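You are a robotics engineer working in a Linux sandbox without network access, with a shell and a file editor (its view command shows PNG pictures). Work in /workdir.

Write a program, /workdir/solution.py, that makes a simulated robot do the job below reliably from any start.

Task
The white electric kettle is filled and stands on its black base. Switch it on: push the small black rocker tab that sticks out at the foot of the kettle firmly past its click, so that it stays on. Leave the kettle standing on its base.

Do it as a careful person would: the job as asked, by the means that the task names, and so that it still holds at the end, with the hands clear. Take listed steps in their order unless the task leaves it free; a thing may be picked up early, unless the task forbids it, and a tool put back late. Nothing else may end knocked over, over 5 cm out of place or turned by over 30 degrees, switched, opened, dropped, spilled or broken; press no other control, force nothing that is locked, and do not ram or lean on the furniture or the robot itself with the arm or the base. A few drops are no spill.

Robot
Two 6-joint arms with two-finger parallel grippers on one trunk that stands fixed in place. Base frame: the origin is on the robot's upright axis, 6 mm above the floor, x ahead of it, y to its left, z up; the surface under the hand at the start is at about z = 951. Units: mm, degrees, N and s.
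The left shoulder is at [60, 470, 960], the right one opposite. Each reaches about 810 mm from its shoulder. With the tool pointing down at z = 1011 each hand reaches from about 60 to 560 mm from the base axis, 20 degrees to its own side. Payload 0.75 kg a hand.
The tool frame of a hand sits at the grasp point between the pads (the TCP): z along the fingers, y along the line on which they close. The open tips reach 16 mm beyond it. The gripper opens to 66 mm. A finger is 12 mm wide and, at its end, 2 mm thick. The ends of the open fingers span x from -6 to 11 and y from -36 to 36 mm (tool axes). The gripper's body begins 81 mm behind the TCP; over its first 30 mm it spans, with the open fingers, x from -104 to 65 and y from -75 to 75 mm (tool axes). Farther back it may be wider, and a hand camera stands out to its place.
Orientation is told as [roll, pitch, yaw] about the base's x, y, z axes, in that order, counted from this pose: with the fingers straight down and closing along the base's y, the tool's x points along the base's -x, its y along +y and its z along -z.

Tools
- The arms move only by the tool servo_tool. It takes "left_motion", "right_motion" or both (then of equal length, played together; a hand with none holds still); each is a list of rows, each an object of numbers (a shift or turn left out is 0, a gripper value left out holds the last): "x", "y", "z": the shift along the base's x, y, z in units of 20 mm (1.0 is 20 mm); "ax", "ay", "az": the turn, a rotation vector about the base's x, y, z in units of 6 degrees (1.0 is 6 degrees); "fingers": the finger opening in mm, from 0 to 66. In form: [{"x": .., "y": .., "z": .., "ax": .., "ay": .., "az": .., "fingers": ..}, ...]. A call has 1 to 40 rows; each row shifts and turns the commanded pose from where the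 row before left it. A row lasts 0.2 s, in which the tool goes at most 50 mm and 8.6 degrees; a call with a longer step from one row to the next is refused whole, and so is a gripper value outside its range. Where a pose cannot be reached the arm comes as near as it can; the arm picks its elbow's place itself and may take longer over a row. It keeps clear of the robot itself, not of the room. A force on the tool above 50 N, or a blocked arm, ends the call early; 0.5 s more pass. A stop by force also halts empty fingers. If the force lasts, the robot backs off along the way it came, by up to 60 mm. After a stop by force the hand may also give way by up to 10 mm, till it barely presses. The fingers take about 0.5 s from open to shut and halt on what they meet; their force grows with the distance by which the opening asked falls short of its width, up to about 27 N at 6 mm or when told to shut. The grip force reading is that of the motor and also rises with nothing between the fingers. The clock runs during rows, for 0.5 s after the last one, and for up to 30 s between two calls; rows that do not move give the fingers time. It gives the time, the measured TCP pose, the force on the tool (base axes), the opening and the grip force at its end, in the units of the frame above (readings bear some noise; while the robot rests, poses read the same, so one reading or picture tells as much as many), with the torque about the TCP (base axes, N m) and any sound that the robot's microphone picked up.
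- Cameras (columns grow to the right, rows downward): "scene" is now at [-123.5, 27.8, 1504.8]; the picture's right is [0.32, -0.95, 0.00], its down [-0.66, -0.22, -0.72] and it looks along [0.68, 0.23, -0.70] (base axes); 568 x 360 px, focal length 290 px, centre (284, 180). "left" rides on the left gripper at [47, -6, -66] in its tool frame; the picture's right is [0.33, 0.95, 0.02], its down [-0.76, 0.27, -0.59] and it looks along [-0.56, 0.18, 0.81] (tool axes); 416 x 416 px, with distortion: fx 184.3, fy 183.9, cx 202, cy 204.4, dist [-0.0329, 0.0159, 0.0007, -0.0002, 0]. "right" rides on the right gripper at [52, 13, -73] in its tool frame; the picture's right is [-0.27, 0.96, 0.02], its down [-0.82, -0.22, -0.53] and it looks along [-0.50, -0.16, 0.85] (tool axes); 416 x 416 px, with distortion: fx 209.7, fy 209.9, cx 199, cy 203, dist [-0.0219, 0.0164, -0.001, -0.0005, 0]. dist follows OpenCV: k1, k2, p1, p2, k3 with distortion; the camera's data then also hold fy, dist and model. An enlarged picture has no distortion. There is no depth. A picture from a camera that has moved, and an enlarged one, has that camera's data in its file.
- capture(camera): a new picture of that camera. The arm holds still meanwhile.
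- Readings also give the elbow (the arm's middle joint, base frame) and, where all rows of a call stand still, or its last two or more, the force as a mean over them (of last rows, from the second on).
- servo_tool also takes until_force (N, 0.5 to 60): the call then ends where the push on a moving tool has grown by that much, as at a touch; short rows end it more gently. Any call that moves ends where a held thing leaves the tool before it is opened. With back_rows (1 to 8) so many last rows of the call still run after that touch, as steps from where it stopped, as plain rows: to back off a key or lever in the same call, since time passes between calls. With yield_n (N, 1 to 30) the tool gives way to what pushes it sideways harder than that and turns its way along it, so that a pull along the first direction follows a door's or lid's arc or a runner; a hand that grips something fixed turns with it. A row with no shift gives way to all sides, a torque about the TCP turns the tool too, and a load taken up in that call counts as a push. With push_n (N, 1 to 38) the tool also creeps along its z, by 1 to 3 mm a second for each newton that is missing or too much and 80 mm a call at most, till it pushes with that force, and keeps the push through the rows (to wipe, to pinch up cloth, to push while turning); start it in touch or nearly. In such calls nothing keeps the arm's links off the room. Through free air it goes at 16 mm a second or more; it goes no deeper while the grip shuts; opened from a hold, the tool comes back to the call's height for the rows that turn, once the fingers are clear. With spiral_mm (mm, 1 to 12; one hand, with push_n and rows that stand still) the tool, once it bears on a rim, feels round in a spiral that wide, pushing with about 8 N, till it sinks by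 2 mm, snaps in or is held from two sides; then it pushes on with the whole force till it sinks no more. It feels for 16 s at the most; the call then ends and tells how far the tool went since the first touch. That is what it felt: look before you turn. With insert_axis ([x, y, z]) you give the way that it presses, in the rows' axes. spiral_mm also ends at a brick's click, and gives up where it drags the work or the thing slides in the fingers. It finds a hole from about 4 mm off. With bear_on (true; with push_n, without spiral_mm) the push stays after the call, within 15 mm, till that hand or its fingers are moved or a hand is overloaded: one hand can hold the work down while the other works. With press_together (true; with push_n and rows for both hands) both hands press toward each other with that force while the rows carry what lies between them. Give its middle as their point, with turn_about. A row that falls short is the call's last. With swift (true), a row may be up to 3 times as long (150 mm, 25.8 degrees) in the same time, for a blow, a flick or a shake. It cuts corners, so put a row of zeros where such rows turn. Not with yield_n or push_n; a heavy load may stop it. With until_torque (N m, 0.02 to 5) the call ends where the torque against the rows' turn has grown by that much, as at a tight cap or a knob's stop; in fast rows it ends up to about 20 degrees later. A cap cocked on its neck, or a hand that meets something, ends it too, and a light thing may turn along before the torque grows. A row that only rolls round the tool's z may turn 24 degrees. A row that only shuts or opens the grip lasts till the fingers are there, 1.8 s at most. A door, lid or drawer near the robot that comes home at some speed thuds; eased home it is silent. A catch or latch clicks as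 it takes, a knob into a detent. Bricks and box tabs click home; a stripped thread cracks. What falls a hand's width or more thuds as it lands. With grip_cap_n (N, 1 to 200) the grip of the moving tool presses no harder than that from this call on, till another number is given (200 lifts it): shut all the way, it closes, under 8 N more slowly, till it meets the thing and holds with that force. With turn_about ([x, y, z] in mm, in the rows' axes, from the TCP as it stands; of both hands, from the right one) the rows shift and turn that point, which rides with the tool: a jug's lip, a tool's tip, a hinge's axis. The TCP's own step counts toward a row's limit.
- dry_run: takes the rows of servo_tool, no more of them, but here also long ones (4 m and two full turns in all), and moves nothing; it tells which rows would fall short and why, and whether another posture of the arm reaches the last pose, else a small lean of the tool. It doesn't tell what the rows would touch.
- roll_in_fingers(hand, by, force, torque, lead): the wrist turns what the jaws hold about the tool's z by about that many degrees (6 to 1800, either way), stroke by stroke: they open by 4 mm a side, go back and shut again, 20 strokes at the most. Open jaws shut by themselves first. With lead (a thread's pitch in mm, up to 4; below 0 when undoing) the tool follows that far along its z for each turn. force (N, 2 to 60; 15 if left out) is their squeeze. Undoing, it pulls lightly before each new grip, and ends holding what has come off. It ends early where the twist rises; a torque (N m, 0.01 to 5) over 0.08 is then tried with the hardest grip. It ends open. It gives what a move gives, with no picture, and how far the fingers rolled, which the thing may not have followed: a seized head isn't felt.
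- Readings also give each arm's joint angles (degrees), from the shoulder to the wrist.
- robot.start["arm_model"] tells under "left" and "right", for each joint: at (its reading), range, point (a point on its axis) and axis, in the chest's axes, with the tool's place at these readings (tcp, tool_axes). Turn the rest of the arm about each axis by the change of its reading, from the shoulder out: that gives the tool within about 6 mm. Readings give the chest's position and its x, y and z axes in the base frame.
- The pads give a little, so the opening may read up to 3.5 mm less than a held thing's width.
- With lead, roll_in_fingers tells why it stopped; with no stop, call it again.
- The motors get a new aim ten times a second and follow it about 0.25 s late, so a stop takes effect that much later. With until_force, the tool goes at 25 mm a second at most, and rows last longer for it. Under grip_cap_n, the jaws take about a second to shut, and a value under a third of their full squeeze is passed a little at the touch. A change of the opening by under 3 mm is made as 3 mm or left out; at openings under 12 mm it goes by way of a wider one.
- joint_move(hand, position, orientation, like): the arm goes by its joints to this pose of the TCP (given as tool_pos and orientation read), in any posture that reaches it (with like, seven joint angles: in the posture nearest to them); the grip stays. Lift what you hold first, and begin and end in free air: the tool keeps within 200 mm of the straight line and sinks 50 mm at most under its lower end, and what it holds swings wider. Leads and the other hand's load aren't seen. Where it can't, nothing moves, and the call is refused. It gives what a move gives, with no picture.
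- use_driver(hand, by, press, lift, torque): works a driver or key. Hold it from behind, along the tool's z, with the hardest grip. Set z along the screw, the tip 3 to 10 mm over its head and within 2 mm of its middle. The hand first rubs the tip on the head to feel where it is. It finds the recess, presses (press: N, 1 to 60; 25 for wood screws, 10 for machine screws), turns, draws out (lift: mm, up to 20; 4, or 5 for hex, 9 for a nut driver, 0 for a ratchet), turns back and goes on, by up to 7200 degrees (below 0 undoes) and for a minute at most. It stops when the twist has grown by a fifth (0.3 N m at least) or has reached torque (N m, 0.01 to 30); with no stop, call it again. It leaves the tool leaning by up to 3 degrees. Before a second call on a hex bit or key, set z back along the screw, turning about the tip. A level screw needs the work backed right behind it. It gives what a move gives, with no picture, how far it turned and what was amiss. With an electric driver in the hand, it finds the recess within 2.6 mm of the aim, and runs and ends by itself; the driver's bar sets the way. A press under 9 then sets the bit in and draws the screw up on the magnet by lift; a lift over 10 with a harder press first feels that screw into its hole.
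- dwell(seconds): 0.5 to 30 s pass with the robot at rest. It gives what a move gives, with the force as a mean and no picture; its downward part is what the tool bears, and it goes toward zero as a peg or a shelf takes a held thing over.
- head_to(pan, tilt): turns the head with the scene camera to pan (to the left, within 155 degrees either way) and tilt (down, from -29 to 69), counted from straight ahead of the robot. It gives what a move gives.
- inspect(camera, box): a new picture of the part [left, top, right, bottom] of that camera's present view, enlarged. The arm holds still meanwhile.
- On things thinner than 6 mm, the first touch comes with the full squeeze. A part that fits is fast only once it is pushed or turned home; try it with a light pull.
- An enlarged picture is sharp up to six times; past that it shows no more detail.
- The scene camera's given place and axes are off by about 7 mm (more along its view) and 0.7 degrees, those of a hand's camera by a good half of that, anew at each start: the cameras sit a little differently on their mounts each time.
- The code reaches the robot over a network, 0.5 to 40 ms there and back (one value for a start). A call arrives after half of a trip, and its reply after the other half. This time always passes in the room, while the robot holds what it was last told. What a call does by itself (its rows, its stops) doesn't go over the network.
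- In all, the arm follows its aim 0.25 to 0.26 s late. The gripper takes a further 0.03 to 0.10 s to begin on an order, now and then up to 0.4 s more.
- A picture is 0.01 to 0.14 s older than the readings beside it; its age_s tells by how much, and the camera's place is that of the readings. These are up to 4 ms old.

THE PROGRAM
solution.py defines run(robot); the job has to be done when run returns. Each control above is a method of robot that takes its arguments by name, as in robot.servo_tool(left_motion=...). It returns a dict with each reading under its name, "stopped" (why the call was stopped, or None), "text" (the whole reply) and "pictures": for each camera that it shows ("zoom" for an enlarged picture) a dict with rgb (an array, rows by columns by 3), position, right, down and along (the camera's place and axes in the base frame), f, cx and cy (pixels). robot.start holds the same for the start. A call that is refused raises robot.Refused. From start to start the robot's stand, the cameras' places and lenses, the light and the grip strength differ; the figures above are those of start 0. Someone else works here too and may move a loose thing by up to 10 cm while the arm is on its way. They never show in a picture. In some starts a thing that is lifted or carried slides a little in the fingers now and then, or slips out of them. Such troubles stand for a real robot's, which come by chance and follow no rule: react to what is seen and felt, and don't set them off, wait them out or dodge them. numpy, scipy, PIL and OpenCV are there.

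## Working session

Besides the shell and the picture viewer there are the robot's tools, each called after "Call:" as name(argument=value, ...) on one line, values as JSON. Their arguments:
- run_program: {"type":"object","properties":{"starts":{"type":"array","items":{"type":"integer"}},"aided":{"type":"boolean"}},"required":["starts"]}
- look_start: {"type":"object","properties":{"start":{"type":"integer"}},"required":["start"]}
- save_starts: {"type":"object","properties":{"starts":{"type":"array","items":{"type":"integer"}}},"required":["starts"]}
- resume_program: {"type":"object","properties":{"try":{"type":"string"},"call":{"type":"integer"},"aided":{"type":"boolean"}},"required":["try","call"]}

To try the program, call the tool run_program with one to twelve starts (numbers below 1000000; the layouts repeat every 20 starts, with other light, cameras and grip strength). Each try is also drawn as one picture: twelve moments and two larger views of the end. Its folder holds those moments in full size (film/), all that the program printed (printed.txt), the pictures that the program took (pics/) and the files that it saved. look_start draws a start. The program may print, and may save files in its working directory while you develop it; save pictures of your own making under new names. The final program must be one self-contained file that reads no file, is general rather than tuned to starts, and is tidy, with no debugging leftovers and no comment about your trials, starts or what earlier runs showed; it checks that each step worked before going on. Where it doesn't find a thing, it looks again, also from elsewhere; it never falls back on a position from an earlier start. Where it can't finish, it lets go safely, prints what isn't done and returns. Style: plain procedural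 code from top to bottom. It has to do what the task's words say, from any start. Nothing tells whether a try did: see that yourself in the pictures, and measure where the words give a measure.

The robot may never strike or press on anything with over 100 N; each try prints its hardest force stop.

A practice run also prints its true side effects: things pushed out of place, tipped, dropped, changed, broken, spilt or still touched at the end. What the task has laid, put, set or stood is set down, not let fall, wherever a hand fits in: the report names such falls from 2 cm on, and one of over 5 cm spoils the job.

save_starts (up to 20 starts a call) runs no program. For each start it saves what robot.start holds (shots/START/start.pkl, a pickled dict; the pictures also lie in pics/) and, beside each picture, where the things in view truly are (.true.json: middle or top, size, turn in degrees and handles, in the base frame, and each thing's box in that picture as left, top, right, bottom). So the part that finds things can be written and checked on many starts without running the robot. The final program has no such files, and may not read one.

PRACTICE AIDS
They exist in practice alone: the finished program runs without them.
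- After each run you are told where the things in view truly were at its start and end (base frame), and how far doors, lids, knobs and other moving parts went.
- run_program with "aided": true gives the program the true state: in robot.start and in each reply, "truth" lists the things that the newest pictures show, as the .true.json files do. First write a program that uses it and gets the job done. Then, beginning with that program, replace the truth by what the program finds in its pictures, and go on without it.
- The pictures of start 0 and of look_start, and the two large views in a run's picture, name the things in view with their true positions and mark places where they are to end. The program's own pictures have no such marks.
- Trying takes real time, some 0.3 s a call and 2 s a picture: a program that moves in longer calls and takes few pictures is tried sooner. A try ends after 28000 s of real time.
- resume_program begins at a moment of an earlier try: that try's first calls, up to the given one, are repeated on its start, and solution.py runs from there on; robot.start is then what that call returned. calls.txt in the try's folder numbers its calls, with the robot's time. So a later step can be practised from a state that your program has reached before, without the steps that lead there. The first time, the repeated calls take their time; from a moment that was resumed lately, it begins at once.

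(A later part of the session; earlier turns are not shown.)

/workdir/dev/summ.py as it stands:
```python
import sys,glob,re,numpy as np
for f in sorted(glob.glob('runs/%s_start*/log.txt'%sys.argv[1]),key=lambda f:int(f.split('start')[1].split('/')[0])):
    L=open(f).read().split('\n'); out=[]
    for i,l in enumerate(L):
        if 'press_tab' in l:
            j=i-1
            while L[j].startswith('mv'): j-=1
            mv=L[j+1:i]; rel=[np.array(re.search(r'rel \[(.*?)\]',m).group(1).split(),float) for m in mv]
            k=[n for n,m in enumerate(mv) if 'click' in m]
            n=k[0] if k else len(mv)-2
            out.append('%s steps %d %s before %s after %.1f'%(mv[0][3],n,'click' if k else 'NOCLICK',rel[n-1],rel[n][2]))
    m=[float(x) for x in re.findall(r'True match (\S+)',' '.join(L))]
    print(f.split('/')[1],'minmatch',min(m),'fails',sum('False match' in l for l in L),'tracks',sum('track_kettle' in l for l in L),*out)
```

Call:
run_program(starts=[11,9,4])

```text
start 11: the program ran to its end; ended at 81 s after 54 calls; force stops 0; side effects: none; picture: runs/016_start11/film.png
truly, at the start (base frame, mm): kettle switch middle [571.0, -54.0, 1002.0], turned to 0.0 degrees (shut 0.0, open 14.0); dish brush middle [326.0, -623.0, 983.0], turned -116.0 degrees; food waste caddy lid middle [710.0, -372.0, 1176.0], turned to -0.0 degrees (shut 0.0, open 108.0); food waste caddy middle [711.0, -372.0, 1065.0], turned -128.0 degrees; tea towel middle [405.0, -82.0, 964.0], its own corners [[277.0, -255.0, 962.0], [282.0, -254.0, 964.0], [281.0, -247.0, 965.0], [281.0, -241.0, 968.0]], 26% lying open
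truly, at the end (base frame, mm): kettle switch middle [573.0, -50.0, 992.0], turned to 14.0 degrees (shut 0.0, open 14.0); tea towel middle [405.0, -82.0, 964.0], its own corners [[277.0, -255.0, 962.0], [282.0, -254.0, 964.0], [281.0, -247.0, 965.0], [281.0, -241.0, 968.0]], 26% lying open; dish brush middle [326.0, -623.0, 983.0], turned -116.0 degrees; food waste caddy lid middle [710.0, -372.0, 1176.0], turned to -0.0 degrees (shut 0.0, open 108.0)
truly, parts that move: kettle switch turns from 0 (shut) to 14 (open) degrees: 0 at the start, 0 to 14 on the way, 14 at the end; food waste caddy lid turns from 0 (shut) to 108 (open) degrees: -0 at the start, -0 to -0 on the way, -0 at the end; kettle lid turns from 0 (shut) to 82 (open) degrees: -0 at the start, -0 to -0 on the way, -0 at the end; wall cupboard light button slides from 0 (shut) to 2 (open) mm: -0 at the start, -0 to -0 on the way, -0 at the end; food waste caddy handle turns from -94 (shut) to 94 (open) degrees: -94 at the start, -94 to -94 on the way, -94 at the end
The kettle is on: its lamp is lit and it stands on its base.

start 9: the program ran to its end; ended at 69 s after 44 calls; force stops 0; side effects: none; picture: runs/016_start9/film.png
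truly, at the start (base frame, mm): kettle switch middle [572.0, -106.0, 987.0], turned to 0.0 degrees (shut 0.0, open 14.0); dish brush middle [278.0, -656.0, 968.0], turned -85.0 degrees; tea towel middle [409.0, -129.0, 950.0], its own corners [[280.0, -294.0, 949.0], [285.0, -293.0, 950.0], [284.0, -286.0, 952.0], [285.0, -281.0, 954.0]], 26% lying open; food waste caddy lid middle [724.0, -413.0, 1160.0], turned to -0.0 degrees (shut 0.0, open 108.0); food waste caddy middle [725.0, -413.0, 1050.0], turned -64.0 degrees
truly, at the end (base frame, mm): kettle switch middle [574.0, -106.0, 977.0], turned to 14.0 degrees (shut 0.0, open 14.0); tea towel middle [409.0, -129.0, 950.0], its own corners [[280.0, -294.0, 949.0], [285.0, -293.0, 950.0], [284.0, -286.0, 952.0], [285.0, -281.0, 954.0]], 26% lying open; dish brush middle [278.0, -656.0, 968.0], turned -85.0 degrees
truly, parts that move: kettle switch turns from 0 (shut) to 14 (open) degrees: 0 at the start, 0 to 14 on the way, 14 at the end; food waste caddy lid turns from 0 (shut) to 108 (open) degrees: -0 at the start, -0 to -0 on the way, -0 at the end; kettle lid turns from 0 (shut) to 82 (open) degrees: -0 at the start, -0 to -0 on the way, -0 at the end; wall cupboard light button slides from 0 (shut) to 2 (open) mm: -0 at the start, -0 to -0 on the way, -0 at the end; food waste caddy handle turns from -94 (shut) to 94 (open) degrees: -94 at the start, -94 to -94 on the way, -94 at the end
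The kettle is on: its lamp is lit and it stands on its base.

start 4: the program ran to its end; ended at 27 s after 19 calls; force stops 0; side effects: none; picture: runs/016_start4/film.png
truly, at the start (base frame, mm): kettle switch middle [533.0, -132.0, 880.0], turned to 0.0 degrees (shut 0.0, open 14.0); tea towel middle [388.0, -149.0, 847.0], its own corners [[270.0, -293.0, 846.0], [275.0, -292.0, 847.0], [274.0, -286.0, 849.0], [275.0, -282.0, 851.0]], 26% lying open; food waste caddy lid middle [654.0, -392.0, 1020.0], turned to -0.0 degrees (shut 0.0, open 108.0); kettle lid middle [626.0, -92.0, 1043.0], turned to -0.0 degrees (shut 0.0, open 82.0); food waste caddy middle [655.0, -392.0, 929.0], turned -80.0 degrees; kettle middle [623.0, -117.0, 950.0], turned -95.0 degrees; dish brush middle [276.0, -603.0, 863.0], turned -95.0 degrees; food waste caddy handle middle [734.0, -378.0, 982.0], turned to -94.0 degrees (shut -94.0, open 94.0); kettle base middle [626.0, -88.0, 856.0], turned -95.0 degrees
truly, at the end (base frame, mm): kettle switch middle [533.0, -132.0, 880.0], turned to 0.0 degrees (shut 0.0, open 14.0); tea towel middle [388.0, -149.0, 847.0], its own corners [[270.0, -293.0, 846.0], [275.0, -292.0, 847.0], [274.0, -286.0, 849.0], [275.0, -282.0, 851.0]], 26% lying open; food waste caddy lid middle [654.0, -392.0, 1020.0], turned to -0.0 degrees (shut 0.0, open 108.0); kettle lid middle [626.0, -92.0, 1043.0], turned to -0.0 degrees (shut 0.0, open 82.0); food waste caddy middle [655.0, -392.0, 929.0], turned -80.0 degrees; kettle middle [623.0, -117.0, 950.0], turned -95.0 degrees; dish brush middle [276.0, -603.0, 863.0], turned -95.0 degrees; food waste caddy handle middle [734.0, -378.0, 982.0], turned to -94.0 degrees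 (shut -94.0, open 94.0)
truly, parts that move: kettle switch turns from 0 (shut) to 14 (open) degrees: 0 at the start, 0 to 0 on the way, 0 at the end; food waste caddy lid turns from 0 (shut) to 108 (open) degrees: -0 at the start, -0 to -0 on the way, -0 at the end; kettle lid turns from 0 (shut) to 82 (open) degrees: -0 at the start, -0 to -0 on the way, -0 at the end; food waste caddy handle turns from -94 (shut) to 94 (open) degrees: -94 at the start, -94 to -94 on the way, -94 at the end; wall cupboard light button slides from 0 (shut) to 2 (open) mm: -0 at the start, -0 to -0 on the way, -0 at the end
Looking again, since the arm was held up on its way.
Not done: the kettle's lamp is not lit.
```

```bash
cd /workdir && python3 dev/summ.py 016; for s in 11 9 4; do echo == $s; grep "mv l\|steady" runs/016_start$s/log.txt | cut -c1-125; done
```

```text
016_start4 minmatch 0.81 fails 0 tracks 1
016_start9 minmatch 0.84 fails 0 tracks 4 r steps 9 click before [-4.1  1.   1.2] after -8.6
016_start11 minmatch 0.78 fails 0 tracks 4 r steps 19 click before [-6.5 -0.5 -0.9] after -11.8
== 11
mv l 7.5 rel [  74.  -209.9   92.8] F [1.0, -0.3, 6.4] q [ 33.8 -15.2  95.   10.7  42.6] 
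mv l 11.0 rel [  49.6 -120.8   41.4] F [-14.0, 7.0, -4.3] q [32.7  5.6 88.5 19.6 27.1] 
mv l 13.0 rel [  47.2 -121.1   42.5] F [-12.8, 7.2, -5.5] q [32.7  5.6 88.3 19.2 27.2] 
mv l 16.6 rel [ 21.9 -64.8  38.2] F [-14.4, 6.4, 0.7] q [34.1 17.  70.1 56.6  8.3] 
mv l 18.9 rel [-2.6  1.  18.8] F [-22.8, 10.2, -6.4] q [35.3 34.2 46.1 26.4 12.5] 
mv l 23.2 rel [-6.4  8.1  2. ] F [-19.6, 8.5, 9.0] q [35.3 36.3 45.3 26.6 12. ] 
  steady_kettle None size 1.060 pp [ 639.8   31.9 1191.3] d [0. 0. 0.] rel [-6.4  8.1  2. ] skew [-1.5  2.3  1.4]
mv l 71.3 rel [-110.6  -38.9  208. ] F [4.3, -1.7, -6.8] q [35.2 34.2 45.5 25.4 12.8] 
mv l 73.7 rel [ -55.3 -169.2  303.2] F [16.8, -8.3, 5.8] q [33.4  3.6 74.8 35.3 13.6] 
mv l 78.4 rel [  96.3 -478.9  167.7] F [11.0, -8.1, 9.6] q [ 35.3 -15.2  80.8  -0.4 115.2] 
== 9
mv l 7.6 rel [  75.3 -209.4   86.4] F [-7.4, 6.4, -2.5] q [ 39.4 -10.1 100.1  10.5  25. ] 
mv l 10.9 rel [  55.7 -117.8   45.7] F [-8.8, 10.9, -2.5] q [ 41.7  12.   85.9 -10.1  16.3] 
mv l 12.5 rel [  54.1 -116.8   43.3] F [-6.6, 5.5, 0.7] q [ 41.9  12.   85.9 -10.   16. ] 
mv l 16.0 rel [ 35.3 -57.5  37.9] F [-14.3, 10.9, 0.1] q [  44.1   26.5   64.2 -130.7   10.8] 
mv l 18.2 rel [ 0.6  2.6 19.5] F [-6.5, 14.2, 7.7] q [ 42.9  47.7  30.5 -53.2   8.7] 
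mv l 22.5 rel [-4.3  6.7  4.6] F [-2.3, -0.1, 9.6] q [ 42.7  49.4  29.9 -56.1   8.3] 
  steady_kettle None size 1.050 pp [ 641.1  -31.6 1175.8] d [0. 0. 0.] rel [-4.3  6.7  4.6] skew [ 2.1 -2.6 -0.6]
mv l 58.5 rel [-101.1  -44.5  211.7] F [5.8, -9.2, -9.0] q [ 42.7  47.3  30.6 -52.7   8.5] 
mv l 60.8 rel [ -33.3 -168.   299.9] F [16.3, -11.4, 0.6] q [  44.9   11.    74.6 -112.9    9.6] 
mv l 66.0 rel [  91.6 -531.6  183.1] F [9.7, -8.0, 9.4] q [ 35.1 -15.1  81.2  -0.4 114.2] 
== 4
mv l 2.9 rel  F [9.1, -9.1, 10.3] q [ 34.4 -15.6  79.8   0.6 115.6] 
mv l 10.0 rel [  98.6 -227.5  113.9] F [0.0, -2.3, 4.0] q [ 41.7   2.1 114.3 -44.8   3.4] 
mv l 12.5 rel [  43.3 -127.3   40.5] F [-11.6, 12.7, -2.4] q [44.3 16.  95.3  7.3 13. ] 
mv l 14.1 rel [  45.2 -125.8   39.2] F [-5.8, 5.4, 1.4] q [44.3 16.  95.3  7.2 13. ] 
mv l 15.8 rel [  41.2 -112.7  -19.6] F [-13.4, 8.6, 2.6] q [44.6 18.6 91.5 26.3  2.3] 
  steady_kettle the arm was held up on its way size 0.907 pp [ 591.5  -59.7 1053.1] d [0. 0. 0.] rel [  41.2 -112.7  -19.6] s
mv l 17.7 rel [  43.6 -116.3   13. ] F [2.8, -3.3, -5.1] q [44.6 15.7 91.3 31.8  2.5] 
mv l 20.0 rel [  88.4 -246.2  104. ] F [11.1, -10.3, 1.9] q [ 44.1 -13.5 110.4   9.6  10.7] 
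mv l 24.7 rel [ 168.  -561.8   99.8] F [1.5, -1.5, 5.1] q [ 22.  -20.2  92.6  10.2 125.2] 
```

```bash
cd /workdir; ls; ls dev runs | head -100; cat dev/main.py
```

```text
dev
pics
runs
shots
solution.py
start0
dev:
cal.pkl
cal0.py
cal1.pkl
cal1.py
cal2.py
gap.py
kin.py
main.py
main_onehand.py
off1.py
plotrec.py
probe.py
reach2.py
shim.py
summ.py
sysid.py
vis.py

runs:
002_start0
003_start0
003_start4
006_start0
006_start13
006_start15
006_start18
006_start2
006_start4
006_start6
006_start9
007_start0
007_start17
007_start4
008_start17
009_start1
009_start10
009_start11
009_start12
009_start14
009_start16
009_start19
009_start3
009_start37
009_start5
009_start7
009_start8
010_start14
011_start14
012_start11
012_start14
012_start16
012_start17
012_start20
012_start22
012_start24
012_start26
012_start29
012_start33
012_start35
012_start38
013_start201
013_start202
013_start203
013_start204
013_start205
013_start206
013_start207
013_start208
013_start209
013_start210
013_start211
013_start212
014_start11
014_start14
015_start11
016_start11
016_start4
016_start9
"""Switch the electric kettle on by pressing down the tab at its foot.

An edge model of the kettle is fitted in the head camera's picture, and then in the
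pictures of one hand as it comes closer. The shut fingertips are steered over the tab,
press it down past its click and withdraw. Where the tab resists a light push, the other
hand steadies the kettle for a firm one. The lamp in the tab tells that it stayed on.

Lengths are in mm and angles in degrees. A pose is a pair (position, axes as columns).
"""
import cv2
import numpy as np
from numpy.lib.stride_tricks import sliding_window_view
from scipy.spatial.transform import Rotation

UP = np.array([0.0, 0.0, 1.0])
FINGERS_DOWN = np.diag([-1.0, 1.0, -1.0])
SIDES = {"left": 1, "right": -1}

# The kettle's frame: origin under the middle of the base, x out along the tab, z up.
# These are the measures of a kettle of size 1; its true size is found by the cameras.
BASE_RADIUS, BASE_HEIGHT = 90.0, 19.5
FOOT_RADIUS, FOOT_HEIGHT = 78.8, 31.0
LID_RADIUS, LID_HEIGHT = 58.9, 210.5
GAUGE_ANGLE = -42.0
GAUGE = np.array([[76.8, -12.3, 48.9], [76.8, 12.3, 48.9], [65, 12.3, 158.9], [65, -12.3, 158.9]])
HANDLE_ANGLE, HANDLE_RADIUS = 60.0, 11.0
HANDLE = np.array([[80, 0, 51.5], [128.1, 0, 64], [120, 0, 197.7], [68, 0, 192]])
HANDLE_BENDS = (28.4, 36.0)
TAB_INNER, TAB_OUTER, TAB_HEIGHT, TAB_ROUNDING = 94.8, 125.6, 35.6, 3.2
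TAB_HALF_WIDTH, STEM_HALF_WIDTH = 13.4, 5.1
LAMP_POINT = np.array([110.0, 0.0, 30.0])

# The tool's frame: the lowest corner of the shut, leaning fingers, and one finger's
# shape with y counted from its pad.
FINGERTIP = np.array([8.7, 0.0, 16.0])
FINGER_EDGE = np.array([[-14, 3.5, -20], [-1.1, 0, 16], [8.7, 0, 16], [8.7, 2, 16],
                        [13.4, 14.8, -10]])
FINGER_SECTIONS = [(16, -1, 9, 2), (-12, -12, 14, 16), (-22, -15, 20, 34), (-55, -27, 25, 45)]
OPEN, SHUT = 66, 0

# Where the fingertip goes on the kettle, from which side and at what lean the hand comes,
# and the stations (behind, above the point) at which it looks on its way in.
TAB = {"point": np.array([117.0, 0.0, TAB_HEIGHT + TAB_ROUNDING]), "side": 0, "lean": 48,
       "stations": ((200, 150), (85, 75), (25, 42))}
FLANK = {"point": np.array([24.0, -66.0, 110.0]), "side": -70, "lean": 58,
         "stations": ((220, 90), (130, 50))}
TOP = {"point": np.array([15.0, -41.5, 218.0]), "side": -70, "lean": 88}

HOVER = 20.0
AIM_TOLERANCE = 3.0
SHOULDER_SLACK = 30.0
MIN_MATCH = 0.6
MOST_AWKWARD = 130.0

# The soft arm bears down with about 1 N for every 3 mm that its aim lies too low.
# A light push can't tilt the kettle. The tab clicks before it is down by CLICK_DEPTH.
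LIGHT_PUSH, FIRM_PUSH, STEADYING_PUSH = 42.0, 110.0, 30.0
CLICK_DEPTH = 7.0
NO_CLICK = "the tab did not click"


# ---------------------------------------------------------------- geometry

def unit(vectors):
    return vectors / np.linalg.norm(vectors, axis=-1, keepdims=True)


def rotation(vector):
    return Rotation.from_rotvec(vector, degrees=True).as_matrix()


def rotation_vector(matrix):
    return Rotation.from_matrix(matrix).as_rotvec(degrees=True)


def azimuth(vector):
    return np.degrees(np.arctan2(vector[1], vector[0]))


def level(vector):
    return vector * [1, 1, 0]


def project(picture, points):
    """Pixels at which the picture shows points of the base frame."""
    axes = np.array([picture["right"], picture["down"], picture["along"]])
    local = (points - picture["position"]) @ axes.T
    depth = np.maximum(local[..., 2], 1.0)
    x, y = local[..., 0] / depth, local[..., 1] / depth
    k1, k2, p1, p2, k3 = picture.get("dist", np.zeros(5))
    r2 = np.minimum(x * x + y * y, 3.0)
    gain = 1 + r2 * (k1 + r2 * (k2 + r2 * k3))
    u = x * gain + 2 * p1 * x * y + p2 * (r2 + 2 * x * x)
    v = y * gain + 2 * p2 * x * y + p1 * (r2 + 2 * y * y)
    return np.stack([picture["cx"] + picture["f"] * u,
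                     picture["cy"] + picture.get("fy", picture["f"]) * v], axis=-1)


def ray(picture, pixel):
    x, y = (pixel - np.array([picture["cx"], picture["cy"]])) / picture["f"]
    return unit(picture["along"] + x * picture["right"] + y * picture["down"])


def eye_in(picture, pose):
    """The camera's place in the frame of a thing with this pose."""
    return (picture["position"] - pose[0]) @ pose[1]


# ---------------------------------------------------------------- edge models
# An outline is an array of (point, tangent) pairs. Seen from the camera, the darker
# side of the edge lies to the left of the tangent.

def line(start, end, count):
    start, end = np.array(start, float), np.array(end, float)
    share = (np.arange(count)[:, None] + 0.7) / (count + 0.4)
    return np.stack([start + share * (end - start), np.tile(unit(end - start), (count, 1))], 1)


def arc(radius, height, first, last, count):
    angle = np.radians(np.linspace(first, last, count))
    outward = np.stack([np.cos(angle), np.sin(angle), np.zeros(count)], axis=1)
    tangents = np.sign(last - first) * np.cross(UP, outward)
    return np.stack([radius * outward + height * UP, tangents], axis=1)


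def rod(axis, radius, eye):
    """One flank of a round rod along the given axis, as seen from the eye."""
    points, tangents = axis[:, 0], axis[:, 1]
    return np.stack([points + radius * unit(np.cross(tangents, eye - points)), tangents], axis=1)


def sight_at_height(outline, eye, height):
    """Where the lines of sight through an outline's points cross a level plane."""
    points = outline[:, 0]
    rise = np.maximum(eye[2] - points[:, 2], 1.0)
    return (points + (eye - points) * ((height - points[:, 2]) / rise)[:, None])[:, :2]


def handle_outline(eye):
    way = unit(np.diff(HANDLE, axis=0))
    lower, upper = HANDLE_BENDS
    parts = [line(HANDLE[0], HANDLE[1] - lower * way[0], 3),
             line(HANDLE[1] + lower * way[1], HANDLE[2] - upper * way[1], 9),
             line(HANDLE[2] + upper * way[2], HANDLE[3], 4)]
    t = np.linspace(0.1, 0.9, 5)[:, None]
    for i, bend in enumerate(HANDLE_BENDS):
        points = HANDLE[i + 1] + bend * (way[i + 1] * t ** 2 - way[i] * (1 - t) ** 2)
        parts.append(np.stack([points, unit(way[i] * (1 - t) + way[i + 1] * t)], axis=1))
    axis = np.vstack(parts) @ rotation(HANDLE_ANGLE * UP).T
    return rod(np.vstack([axis, axis * [[1], [-1]]]), HANDLE_RADIUS, eye)


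def body_outline(eye):
    """Base, black foot, lid, water gauge and handle, less what the tab hides."""
    facing, distance = azimuth(eye), max(np.hypot(*eye[:2]), TAB_OUTER)
    base, foot, lid = np.degrees(np.arccos(
        np.array([BASE_RADIUS, FOOT_RADIUS, LID_RADIUS]) / distance))
    left, right = arc(BASE_RADIUS, 2, facing - base, facing + base, 2)[:, 0]
    wall = (BASE_HEIGHT - 4) * UP
    gauge = GAUGE @ rotation(GAUGE_ANGLE * UP).T
    outline = np.vstack([
        arc(BASE_RADIUS, 0, facing - base + 6, facing + base - 6, 40),
        line(right, right + wall, 5),
        line(left + wall, left, 5),
        arc(BASE_RADIUS, BASE_HEIGHT, facing + base + 3, facing + base + 23, 4),
        arc(BASE_RADIUS, BASE_HEIGHT, facing - base - 23, facing - base - 3, 4),
        arc(FOOT_RADIUS, FOOT_HEIGHT, facing + foot - 9, facing - foot + 9, 44),
        arc(LID_RADIUS, LID_HEIGHT, max(facing - lid + 12, -70), facing + lid - 12, 22),
        *[line(gauge[i - 1], gauge[i], count) for i, count in enumerate((16, 5, 16, 5))],
        handle_outline(eye)])
    x, y = sight_at_height(outline, eye, TAB_HEIGHT).T
    half_width = np.where(x > TAB_INNER - 12, TAB_HALF_WIDTH, STEM_HALF_WIDTH) + 3
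    hidden = ((outline[:, 0, 2] < TAB_HEIGHT) & (np.abs(y) < half_width)
              & (x > FOOT_RADIUS - 9) & (x < TAB_OUTER + 10))
    return outline[~hidden]


def tab_outline(eye):
    """The tab and its stem, which look lighter than the foot and the base behind them."""
    root, stem = FOOT_RADIUS + 1, STEM_HALF_WIDTH - TAB_ROUNDING
    inner, outer = TAB_INNER + TAB_ROUNDING, TAB_OUTER - TAB_ROUNDING
    side, neck = TAB_HALF_WIDTH - TAB_ROUNDING, STEM_HALF_WIDTH + 1.5
    edges = [((root + 8, stem), (root, stem), 3), ((root, -stem), (root + 8, -stem), 3),
             ((inner, -neck), (inner, -side), 2), ((inner, -side), (outer, -side), 6),
             ((outer, -side), (outer, side), 6), ((outer, side), (inner, side), 6),
             ((inner, side), (inner, neck), 2)]
    axis = np.vstack([line((*a, TAB_HEIGHT), (*b, TAB_HEIGHT), count) for a, b, count in edges])
    joint = np.array([FOOT_RADIUS - 0.7, STEM_HALF_WIDTH - 1, TAB_HEIGHT + TAB_ROUNDING])
    outline = np.vstack([rod(axis, TAB_ROUNDING, eye), line(joint, joint * [1, -1, 1], 4)])
    at_foot, at_rim, at_ground = (np.hypot(*sight_at_height(outline, eye, height).T)
                                  for height in (FOOT_HEIGHT, BASE_HEIGHT, 0))
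    outline[(at_foot > FOOT_RADIUS) & (np.minimum(at_rim, at_ground) < BASE_RADIUS), 1] *= -1
    return outline


def kettle_outline(eye):
    return np.vstack([body_outline(eye), tab_outline(eye)])


def fingers_outline(_eye):
    """The ends of the two open fingers."""
    corners = FINGER_EDGE + [0, OPEN / 2, 0]
    finger = np.vstack([line(corners[i + 1], corners[i], count)
                        for i, count in enumerate((12, 6, 1, 12))])
    return np.vstack([finger, finger * [[1, -1, 1], [-1, 1, -1]]])


# ---------------------------------------------------------------- fitting to pictures

def brightness(picture, blur):
    return cv2.GaussianBlur(np.sqrt(picture["rgb"].astype(np.float32).mean(axis=2)), (0, 0), blur)


def visible_edges(picture, model, pose):
    """The model's points that are in sight, their pixels and their dark-to-light normals."""
    outline = model(eye_in(picture, pose))
    placed = outline @ pose[1].T
    pixels = project(picture, pose[0] + placed[:, 0])
    normals = unit(project(picture, pose[0] + placed.sum(axis=1)) - pixels)[:, ::-1] * [-1, 1]
    limit = np.array(picture["rgb"].shape[1::-1]) - 4
    seen = ((pixels > 3) & (pixels < limit)).all(axis=1)
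    if "covered" in picture:
        columns, rows = np.clip(pixels, 0, limit).astype(int).T
        seen &= picture["covered"][rows, columns] == 0
    return outline[seen, 0], pixels[seen], normals[seen]


def nearest_edges(image, pixels, normals, reach):
    """How far along each normal the picture has an edge, and how strong (0: none)."""
    steps = np.arange(-reach - 1, reach + 1.1, 0.5)
    grid = (pixels[:, None] + steps[:, None] * normals[:, None]).astype(np.float32)
    profile = cv2.remap(image, grid, None, cv2.INTER_LINEAR, borderMode=cv2.BORDER_REPLICATE)
    slope = profile[:, 2:] - profile[:, :-2]
    before, here, after, steps = slope[:, :-2], slope[:, 1:-1], slope[:, 2:], steps[2:-2]
    peaks = np.where((here > before) & (here >= after) & (here > 0.12), here, 0)
    best = np.arange(len(pixels)), np.argmax(peaks * np.exp(-1.5 * (steps / reach) ** 2), axis=1)
    fine = 0.25 * (before - after)[best] / np.minimum((before - 2 * here + after)[best], -1e-6)
    return np.where(peaks[best] > 0, steps[best[1]] + fine, 0), peaks[best]


def search(picture, model, guesses, radius, blur):
    """Slide each guessed pose over the picture; give the shifted poses, the best first."""
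    image = brightness(picture, blur)
    slopes = np.array(np.gradient(image)[::-1])
    slopes /= np.hypot(*slopes) + 0.4 / blur
    padded = np.pad(slopes, ((0, 0), (radius, radius), (radius, radius)))
    windows = sliding_window_view(padded, (2 * radius + 1,) * 2, axis=(1, 2))
    found = []
    for pose in guesses:
        _, pixels, normals = visible_edges(picture, model, pose)
        if len(pixels) < 40:
            continue
        columns, rows = np.round(pixels).astype(int).T
        scores = np.einsum("cn,cnyx->yx", normals.T.astype(np.float32), windows[:, rows, columns])
        shift = np.array(np.unravel_index(scores.argmax(), scores.shape))[::-1] - radius
        middle = pixels.mean(axis=0)
        turn = rotation(np.degrees(np.cross(ray(picture, middle), ray(picture, middle + shift))))
        position = picture["position"] + turn @ (pose[0] - picture["position"])
        found.append((scores.max() / np.sqrt(len(pixels)), (position, turn @ pose[1])))
    return [pose for _, pose in sorted(found, key=lambda item: -item[0])]


def refine(picture, model, pose, expected_axes, leeway, reach):
    """Pull a pose onto the picture's edges, with axes within about leeway of those expected."""
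    image = brightness(picture, 0.7)
    for span in np.round(np.geomspace(reach, 2, 12)):
        points, pixels, normals = visible_edges(picture, model, pose)
        if len(points) < 20:
            break
        offsets, strengths = nearest_edges(image, pixels, normals, span)
        weights = np.minimum(strengths, 1) / (1 + (3 * offsets / span) ** 2)
        arms = points @ pose[1].T
        nudges = [*np.eye(3), *[np.radians(np.cross(axis, arms)) for axis in np.eye(3)]]
        moved = np.array([project(picture, pose[0] + arms + 0.1 * nudge) for nudge in nudges])
        jacobian = ((moved - pixels) * normals).sum(axis=2) / 0.1
        stiffness = np.repeat([1e-3, leeway ** -2], 3)
        pull = np.r_[0, 0, 0, rotation_vector(expected_axes @ pose[1].T)]
        step = np.linalg.solve((jacobian * weights) @ jacobian.T + np.diag(stiffness),
                               (jacobian * weights) @ offsets + stiffness * pull)
        pose = pose[0] + step[:3], rotation(step[3:]) @ pose[1]
    return pose


def match(picture, model, pose):
    """The share of the model's visible points that lie on an edge of the picture."""
    _, pixels, normals = visible_edges(picture, model, pose)
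    if len(pixels) < 15:
        return 0.0
    offsets, strengths = nearest_edges(brightness(picture, 0.7), pixels, normals, 3)
    return float(np.mean((strengths > 0) & (np.abs(offsets) < 1.3)))


def best_fit(picture, model, poses, expected_axes, leeway, reach):
    """The pose that matches best once refined, or None where none matches well."""
    poses = [refine(picture, model, pose, expected_axes, leeway, reach) for pose in poses]
    matches = [match(picture, model, pose) for pose in poses]
< truncated lines 383-480 >
...l"][hand]
    chain = np.array([model["point"][1], model["point"][3], model["point"][5], model["tcp"]])
    return {"hand": hand, "shoulder": chain[0] + start["chest position"],
            "links": np.linalg.norm(np.diff(chain, axis=0), axis=1),
            "pose": read_pose(start, hand), "aim": read_pose(start, hand), "trail": np.zeros(3),
            "opening": start[hand + "_gripper_width"], "axes": FINGERS_DOWN,
            "mount": np.zeros(3), "skew": np.eye(3)}


def play(robot, arm, rows):
    reply = robot.servo_tool(**{arm["hand"] + "_motion": rows})
    arm["pose"] = read_pose(reply, arm["hand"])
    arm["opening"] = reply[arm["hand"] + "_gripper_width"]
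    return reply


def set_fingers(robot, arm, opening):
    for _ in range(2):
        if abs(arm["opening"] - opening) > 2:
            play(robot, arm, [{"fingers": opening}] * 3)
    return abs(arm["opening"] - opening) <= 2


def move(robot, arm, position, axes, step):
    """Take the commanded pose straight to the given one, by at most step a row."""
    shift, turn = position - arm["aim"][0], rotation_vector(axes @ arm["aim"][1].T)
    count = min(40, int(max(np.linalg.norm(shift) / step, np.linalg.norm(turn) / 5)) + 1)
    row = dict(zip(("x", "y", "z", "ax", "ay", "az"), (np.r_[shift / 20, turn / 6] / count).tolist()))
    reply = play(robot, arm, ([row] * count + [{}])[:40])
    arm["aim"] = arm["pose"] if reply["stopped"] else (position, axes)
    return reply


def advance(robot, arm, tip, step):
    """Reach forward with the fingertip to a point; say whether the arm got there.
    While the joints keep their direction, the tool trails its aim by a steady amount."""
    position = tip - arm["axes"] @ FINGERTIP
    reply = move(robot, arm, position + arm["trail"], arm["axes"], step)
    arm["trail"] = arm["aim"][0] - arm["pose"][0]
    return not reply["stopped"] and np.linalg.norm(arm["pose"][0] - position) < 1.5 * SHOULDER_SLACK


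def shoulder_axis(arm, pose):
    wrist = pose[0] - arm["links"][2] * pose[1][:, 2]
    return unit(np.cross(UP, wrist - arm["shoulder"]))


def lower(robot, arm, distance, step, shift=0.0):
    """Lower the tool (below 0: raise it) by the shoulder alone, so that the slack of the
    other joints doesn't send it sideways."""
    position, axes = arm["aim"]
    lever = position - arm["shoulder"]
    turn = rotation(np.degrees(distance / np.hypot(*lever[:2])) * shoulder_axis(arm, arm["aim"]))
    return move(robot, arm, arm["shoulder"] + turn @ lever + shift, turn @ axes, step)


def draw_back(robot, arm, distance):
    """Lift the hand clear of the kettle, then draw it back the way it points."""
    push = max(0, (arm["pose"][0] + arm["trail"] - arm["aim"][0])[2])
    lower(robot, arm, -(push + SHOULDER_SLACK + 25), 10)
    position, axes = arm["aim"]
    move(robot, arm, position + distance * (0.5 * UP - unit(level(axes[:, 2]))), axes, 20)


def park(robot, arm):
    """Put the hand up at its own side, out of the head's view."""
    position = np.array([260.0, 330.0 * SIDES[arm["hand"]], 1190.0])
    return not move(robot, arm, position, FINGERS_DOWN, 30)["stopped"]


def withdraw(robot, arm, kettle):
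    if np.linalg.norm(level(fingertip(arm) - kettle["place"])) < 240:
        draw_back(robot, arm, 140)
    park(robot, arm)


def choose_lean(arm, kettle, goal):
    """How awkward the goal is (over 100: hardly in reach), and the tool's axes for it.
    The hand leans so that its body clears both the kettle and the counter."""
    upper, fore, hand = arm["links"]
    tip = goal_point(kettle, goal) + HOVER * UP
    options = []
    for lean in range(goal["lean"] - 4, goal["lean"] + 9, 2):
        for swing in range(-50, 21, 5):
            heading = azimuth(-kettle["axes"][:, 0]) + goal["side"] + swing
            axes = arm["skew"] @ rotation(heading * UP) @ rotation([0, -lean, 0]) @ FINGERS_DOWN
            wrist = tip - axes @ FINGERTIP - hand * axes[:, 2] - arm["shoulder"]
            reach = np.linalg.norm(wrist)
            dip = np.arccos(min(1, (reach ** 2 + fore ** 2 - upper ** 2) / (2 * reach * fore)))
            forearm = rotation(np.degrees(dip) * unit(np.cross(UP, wrist))) @ unit(wrist)
            wrist_bend = np.degrees(np.arccos(min(1, forearm @ axes[:, 2])))
            cost = (((lean - goal["lean"]) / 2) ** 2 + (swing / 7) ** 2
                    + max(0, 12 - wrist_bend) ** 2 / 2
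                    + max(0, reach + 35 - upper - fore) ** 2 / 8)
            options.append((cost, axes))
    return min(options, key=lambda option: option[0])


def station(arm, kettle, goal, behind, above):
    return goal_point(kettle, goal) - behind * unit(level(arm["axes"][:, 2])) + above * UP


# ---------------------------------------------------------------- the hand's camera

def calibrate_camera(robot, arm):
    """Correct the camera's place on the hand by where it sees the open fingertips."""
    picture = robot.capture(camera=arm["hand"])["pictures"][arm["hand"]]
    position, axes = arm["pose"]
    guesses = [(position + depth * picture["along"], axes) for depth in range(-18, 19, 2)]
    poses = search(picture, fingers_outline, guesses, 32, 1.5)[:4]
    pose = best_fit(picture, fingers_outline, poses, axes, 0.2, 5)
    if pose is None:
        return False
    arm["mount"] = (position + axes @ FINGERTIP - pose[0] - pose[1] @ FINGERTIP) @ axes
    return True


def hand_picture(robot, arm):
    """A picture with the camera's place corrected and a mask of what the fingers cover."""
    picture = dict(robot.capture(camera=arm["hand"])["pictures"][arm["hand"]])
    position, axes = arm["pose"]
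    picture["position"] = picture["position"] + axes @ arm["mount"]
    covered = np.zeros(picture["rgb"].shape[:2], np.uint8)
    for side in (1, -1):
        for pair in zip(FINGER_SECTIONS, FINGER_SECTIONS[1:]):
            corners = [(x, side * (y + arm["opening"] / 2), z)
                       for z, back, front, width in pair for x in (back, front) for y in (0, width)]
            pixels = np.clip(project(picture, position + corners @ axes.T), -5000, 5000)
            cv2.fillConvexPoly(covered, cv2.convexHull(pixels.astype(np.int32)), 1)
    picture["covered"] = cv2.dilate(covered, np.ones((9, 9), np.uint8))
    return picture


def expected_pose(picture, arm, kettle, place, size):
    """The pose of the model in which this hand's camera should see such a kettle."""
    offset = arm["skew"] @ (place - picture["position"]) / size
    return picture["position"] + offset, arm["skew"] @ kettle["axes"]


def true_camera(picture, arm):
    """The camera's place, with the error of the wrist's reading undone about the fingertip."""
    return fingertip(arm) + (picture["position"] - fingertip(arm)) @ arm["skew"]


def fingertip(arm):
    return arm["pose"][0] + arm["pose"][1] @ FINGERTIP


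def measure_kettle(robot, arm, kettle):
    """Get the kettle's size and place from the head's view and a first one of the hand."""
    picture = hand_picture(robot, arm)
    guesses = []
    for size in np.arange(0.82, 1.19, 0.02):
        position, axes = expected_pose(picture, arm, kettle, place_for_size(kettle, size), size)
        sight = unit(position - picture["position"])
        guesses += [(position, rotation(roll * sight) @ axes) for roll in (-7, -3.5, 0, 3.5, 7)]
    poses = search(picture, kettle_outline, guesses, 55, 1.5)[:4]
    pose = best_fit(picture, kettle_outline, poses, kettle["axes"], 4.0, 5)
    if pose is None:
        return False
    arm["skew"] = pose[1] @ kettle["axes"].T
    baseline = kettle["head"] - true_camera(picture, arm)
    seen = kettle["axes"] @ (kettle["head_eye"] - eye_in(picture, pose))
    size = baseline @ seen / (seen @ seen)
    if np.linalg.norm(baseline - size * seen) > 35 or not 0.8 < size < 1.2:
        return False
    kettle["size"] = size
    kettle["place"] = true_camera(picture, arm) - size * kettle["axes"] @ eye_in(picture, pose)
    return True


def track_kettle(robot, arm, kettle):
    """Bring the kettle's place up to date; False where it or its tab isn't seen there."""
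    for _ in range(2):
        picture = hand_picture(robot, arm)
        position, axes = expected_pose(picture, arm, kettle, kettle["place"], kettle["size"])
        guesses = [(position + share * (position - picture["position"]), axes)
                   for share in np.linspace(-0.08, 0.08, 5)]
        poses = search(picture, kettle_outline, guesses, 25, 1.5)[:2] + [(position, axes)]
        pose = best_fit(picture, kettle_outline, poses, axes, 0.7, 5)
        if pose is not None and match(picture, tab_outline, pose) > 0.35:
            arm["skew"] = pose[1] @ kettle["axes"].T
            sight = kettle["size"] * kettle["axes"] @ eye_in(picture, pose)
            kettle["place"] = true_camera(picture, arm) - sight
            return True
    return False


# ---------------------------------------------------------------- the job
# The steps give what went amiss, or None.

def approach(robot, arm, kettle, goal):
    """Go from station to station with the kettle in sight, and shut the fingers."""
    if not set_fingers(robot, arm, OPEN):
        return "the fingers did not open"
    calibrated = calibrate_camera(robot, arm)
    first, *others = goal["stations"]
    _, arm["axes"] = choose_lean(arm, kettle, goal)
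    if not advance(robot, arm, station(arm, kettle, goal, *first), 30):
        return "the arm was held up on its way"
    if not (calibrated or calibrate_camera(robot, arm)):
        return "the hand's camera did not see the fingertips"
    if not measure_kettle(robot, arm, kettle):
        return "the kettle is not where the head saw it"
    awkwardness, arm["axes"] = choose_lean(arm, kettle, goal)
    if awkwardness > MOST_AWKWARD:
        return "the kettle is out of the arm's reach"
    for behind, above in others:
        if not advance(robot, arm, station(arm, kettle, goal, behind, above), 12):
            return "the arm was held up on its way"
        if not track_kettle(robot, arm, kettle):
            return "the hand's camera lost sight of the kettle"
    return None if set_fingers(robot, arm, SHUT) else "the fingers did not shut"


def steady_kettle(robot, arm, kettle):
    """From beside the kettle, rest the fingers on its top, so that it can't tilt."""
    awkwardness, arm["axes"] = choose_lean(arm, kettle, TOP)
    if awkwardness > MOST_AWKWARD:
        return "the kettle's top is out of reach"
    for behind, above in ((70, 40), (0, HOVER)):
        if not advance(robot, arm, station(arm, kettle, TOP, behind, above), 10):
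            return "the arm was held up on its way"
    top = goal_point(kettle, TOP)[2]
    reply = lower(robot, arm, fingertip(arm)[2] - top + STEADYING_PUSH, 3)
    if reply["stopped"] or fingertip(arm)[2] < top - STEADYING_PUSH / 2:
        return "the fingers did not come to rest on the kettle"
    return None


def hover_point(arm, kettle, height):
    """The point at this height from which the shoulder lowers the fingertip onto the tab."""
    target = goal_point(kettle, TAB)
    way = np.cross(shoulder_axis(arm, arm["pose"]), target + height / 2 * UP - arm["shoulder"])
    return target + height * way / way[2]


def line_up(robot, arm, kettle):
    """From the last station, bring the fingertips right over the tab."""
    arrived = advance(robot, arm, hover_point(arm, kettle, HOVER), 6)
    for correction in range(6):
        if not (arrived and track_kettle(robot, arm, kettle)):
            break
        height = (fingertip(arm) - goal_point(kettle, TAB))[2]
        miss = hover_point(arm, kettle, height) - fingertip(arm)
        outward = np.cross(shoulder_axis(arm, arm["pose"]), UP)
        beyond = max(0, -miss @ outward)
        shift = miss + beyond * outward
        if beyond > AIM_TOLERANCE + 1:
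            # Drawing in a little would let the hand sink through the shoulder's slack.
            draw_back(robot, arm, 50)
            arrived = (advance(robot, arm, station(arm, kettle, TAB, *TAB["stations"][-1]), 8)
                       and advance(robot, arm, hover_point(arm, kettle, HOVER), 6))
        elif np.linalg.norm(shift) > AIM_TOLERANCE + correction / 2:
            arrived = advance(robot, arm, arm["pose"][0] + arm["axes"] @ FINGERTIP + shift, 3)
        else:
            return None
    return "the fingertips could not be brought over the tab"


def press_tab(robot, arm, kettle, push):
    """Bear on the tab a little harder at each step till it clicks, then ease off."""
    target, outward = goal_point(kettle, TAB), kettle["axes"][:, 0]
    reply = lower(robot, arm, max(fingertip(arm)[2] - target[2] - 6, 0), 4)
    height = arm["aim"][0][2]
    while "click" not in reply["text"]:
        miss = target - fingertip(arm)
        if reply["stopped"] or miss[2] > CLICK_DEPTH or height - arm["aim"][0][2] > push:
            break
        # Under load the fingertips creep toward the hinge, where they have less leverage.
        reply = lower(robot, arm, 3, 2, 0.5 * outward if miss @ outward > 5 else 0.0)
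    clicked = "click" in reply["text"]
    if clicked and fingertip(arm)[2] > target[2] - CLICK_DEPTH:
        lower(robot, arm, 4, 2)
    lower(robot, arm, min(arm["aim"][0][2] - height, 0), 5)
    return None if clicked else NO_CLICK


def switch_on(robot, arm, kettle, push):
    """One go at the tab, which ends with the hand put away."""
    amiss = (approach(robot, arm, kettle, TAB) or line_up(robot, arm, kettle)
             or press_tab(robot, arm, kettle, push))
    withdraw(robot, arm, kettle)
    return amiss


def switch_on_steadied(robot, left, right, kettle):
    """A firm go by the right hand, while the left one steadies the side with no handle."""
    amiss = (approach(robot, left, kettle, FLANK) or steady_kettle(robot, left, kettle)
             or switch_on(robot, right, kettle, FIRM_PUSH))
    withdraw(robot, left, kettle)
    return amiss


def run(robot):
    arms = [describe_arm(robot.start, hand) for hand in SIDES]
    for arm in arms:
        if abs(arm["pose"][0][1]) < 300:
            park(robot, arm)

    size, stiff = 1.0, False
    kettle = find_kettle(robot)
    for _ in range(5):
        if kettle is None or kettle["lit"]:
            break
        kettle.update(size=size, place=place_for_size(kettle, size))
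        if stiff:
            amiss = switch_on_steadied(robot, *arms, kettle)
        else:
            arm = min(arms, key=lambda candidate: choose_lean(candidate, kettle, TAB)[0])
            amiss = switch_on(robot, arm, kettle, LIGHT_PUSH)
        if amiss:
            print(f"Looking again, since {amiss}.")
        size, stiff = kettle["size"], stiff or amiss == NO_CLICK
        kettle = find_kettle(robot)

    if kettle is None:
        print("Not done: the kettle is not seen standing on its base.")
    elif kettle["lit"]:
        print("The kettle is on: its lamp is lit and it stands on its base.")
    else:
        print("Not done: the kettle's lamp is not lit.")
```

```bash
cd /workdir; cat dev/shim.py; cat dev/summ.py; cat dev/reach2.py
```

```text
# ---- practice logging
import pickle as _pk
np.set_printoptions(precision=1, suppress=True, linewidth=200)
_L=[]; _P=[]; _K={}
def _log(*a): _L.append(' '.join(str(x) for x in a))
_bf=best_fit
def best_fit(picture, model, poses, *a):
    p=_bf(picture, model, poses, *a)
    q=p if p is not None else (refine(picture,model,poses[0],*a) if poses else None)
    if q is not None:
        _P.append((picture,model.__name__,q))
        _log('   fit',len(_P)-1,model.__name__,p is not None,'match %.2f'%match(picture,model,q),*(['tab %.2f'%match(picture,tab_outline,q),'lit',lamp_is_lit(picture,q)] if model is kettle_outline else []))
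    return p
def press_point(k): return goal_point(k,_K.get('g',TAB))
_ap=approach
def approach(robot,arm,kettle,goal):
    _K['g']=goal; _K['k']=kettle; r=_ap(robot,arm,kettle,goal); _log(' approach',r,'cost %.0f'%choose_lean(arm,kettle,goal)[0],'side %.0f lean %.0f'%(azimuth(-arm['axes'][:,2]@kettle['axes']),np.degrees(np.arccos(-arm['axes'][2,2])))); return r
def _rel(arm):
    k=_K.get('k')
    return (fingertip(arm)-press_point(k))@k['axes'] if k and 'place' in k else ''
_pl=play
def play(robot, arm, rows):
    r=_pl(robot, arm, rows); h=arm['hand']
    ex=[l for l in r['text'].split('\n') if not l.startswith(('left','right','chest','head','t:'))]
    tr=[x['now'] for x in r.get('truth',[]) if x['name']=='kettle switch']
    _log('mv',h[0],r['t'],'rel',_rel(arm),'F',r[h+'_contact_force'],'q',np.array(r[h+'_joint angles'])[[0,1,3,4,5]],r['stopped'] or '',*ex,*tr)
    return r
def _wrap(f):
    def g(robot,arm,kettle,*a):
        _K['k']=kettle; _K.update({'g':TOP} if 'steady' in f.__name__ else {}); old=press_point(kettle)
        r=f(robot,arm,kettle,*a)
        _log(' ',f.__name__,r,'size %.3f'%kettle['size'],'pp',press_point(kettle),'d',press_point(kettle)-old,'rel',_rel(arm),'skew',rotation_vector(arm['skew']))
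        return r
    return g
measure_kettle=_wrap(measure_kettle); track_kettle=_wrap(track_kettle); press_tab=_wrap(press_tab); steady_kettle=_wrap(steady_kettle)
_run=run
def run(robot):
    try: _run(robot)
    finally:
        open('log.txt','w').write('\n'.join(_L)+'\n'); _pk.dump(_P,open('fits.pkl','wb'))
import sys,glob,re,numpy as np
for f in sorted(glob.glob('runs/%s_start*/log.txt'%sys.argv[1]),key=lambda f:int(f.split('start')[1].split('/')[0])):
    L=open(f).read().split('\n'); out=[]
    for i,l in enumerate(L):
        if 'press_tab' in l:
            j=i-1
            while L[j].startswith('mv'): j-=1
            mv=L[j+1:i]; rel=[np.array(re.search(r'rel \[(.*?)\]',m).group(1).split(),float) for m in mv]
            k=[n for n,m in enumerate(mv) if 'click' in m]
            n=k[0] if k else len(mv)-2
            out.append('%s steps %d %s before %s after %.1f'%(mv[0][3],n,'click' if k else 'NOCLICK',rel[n-1],rel[n][2]))
    m=[float(x) for x in re.findall(r'True match (\S+)',' '.join(L))]
    print(f.split('/')[1],'minmatch',min(m),'fails',sum('False match' in l for l in L),'tracks',sum('track_kettle' in l for l in L),*out)
import sys,pickle,json,glob; sys.path.insert(0,'dev')
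from main import *
def box(arm,k,g):
    c,ax=choose_lean(arm,k,g); P=goal_point(k,g)-ax@FINGERTIP
    pts=[(x,y,z) for x in np.linspace(-30,30,4) for y in np.linspace(-75,75,11) for z in (-81,-96,-111)]
    pts+=[(x,y,z) for x in np.linspace(-104,65,12) for y in (-25,0,25) for z in (-66,-81,-96,-111)]
    pts+=[(x,s*w,z) for z,b,f,w in FINGER_SECTIONS for x in (b,f) for s in (-1,1)]
    w=P-arm['links'][2]*ax[:,2]-arm['shoulder']
    return '%4.0f side %3.0f lean %2.0f reach %3.0f'%(c,azimuth(-ax[:,2]@k['axes']),np.degrees(np.arccos(-ax[2,2])),np.linalg.norm(w)),P+np.array(pts)@ax.T
for n in range(20):
    s=pickle.load(open('shots/%d/start.pkl'%n,'rb'))
    t=[x for f in glob.glob('shots/%d/pics/*.true.json'%n) for x in json.load(open(f))['things'] if x['name']=='kettle switch'][0]
    ax=rotation(azimuth(np.cross(t['axis'],UP))*UP); size=0.923+(t['pivot'][2]-880)*0.151/139
    k={'axes':ax,'size':size,'place':np.array(t['pivot'])-size*ax@[71.2,0,35.6]}
    l,A=box(describe_arm(s,'left'),k,TOP); r,B=box(describe_arm(s,'right'),k,TAB)
    print(n,'L',l,'| R',r,'| gap %.0f'%np.linalg.norm(A[:,None]-B,axis=2).min())
```

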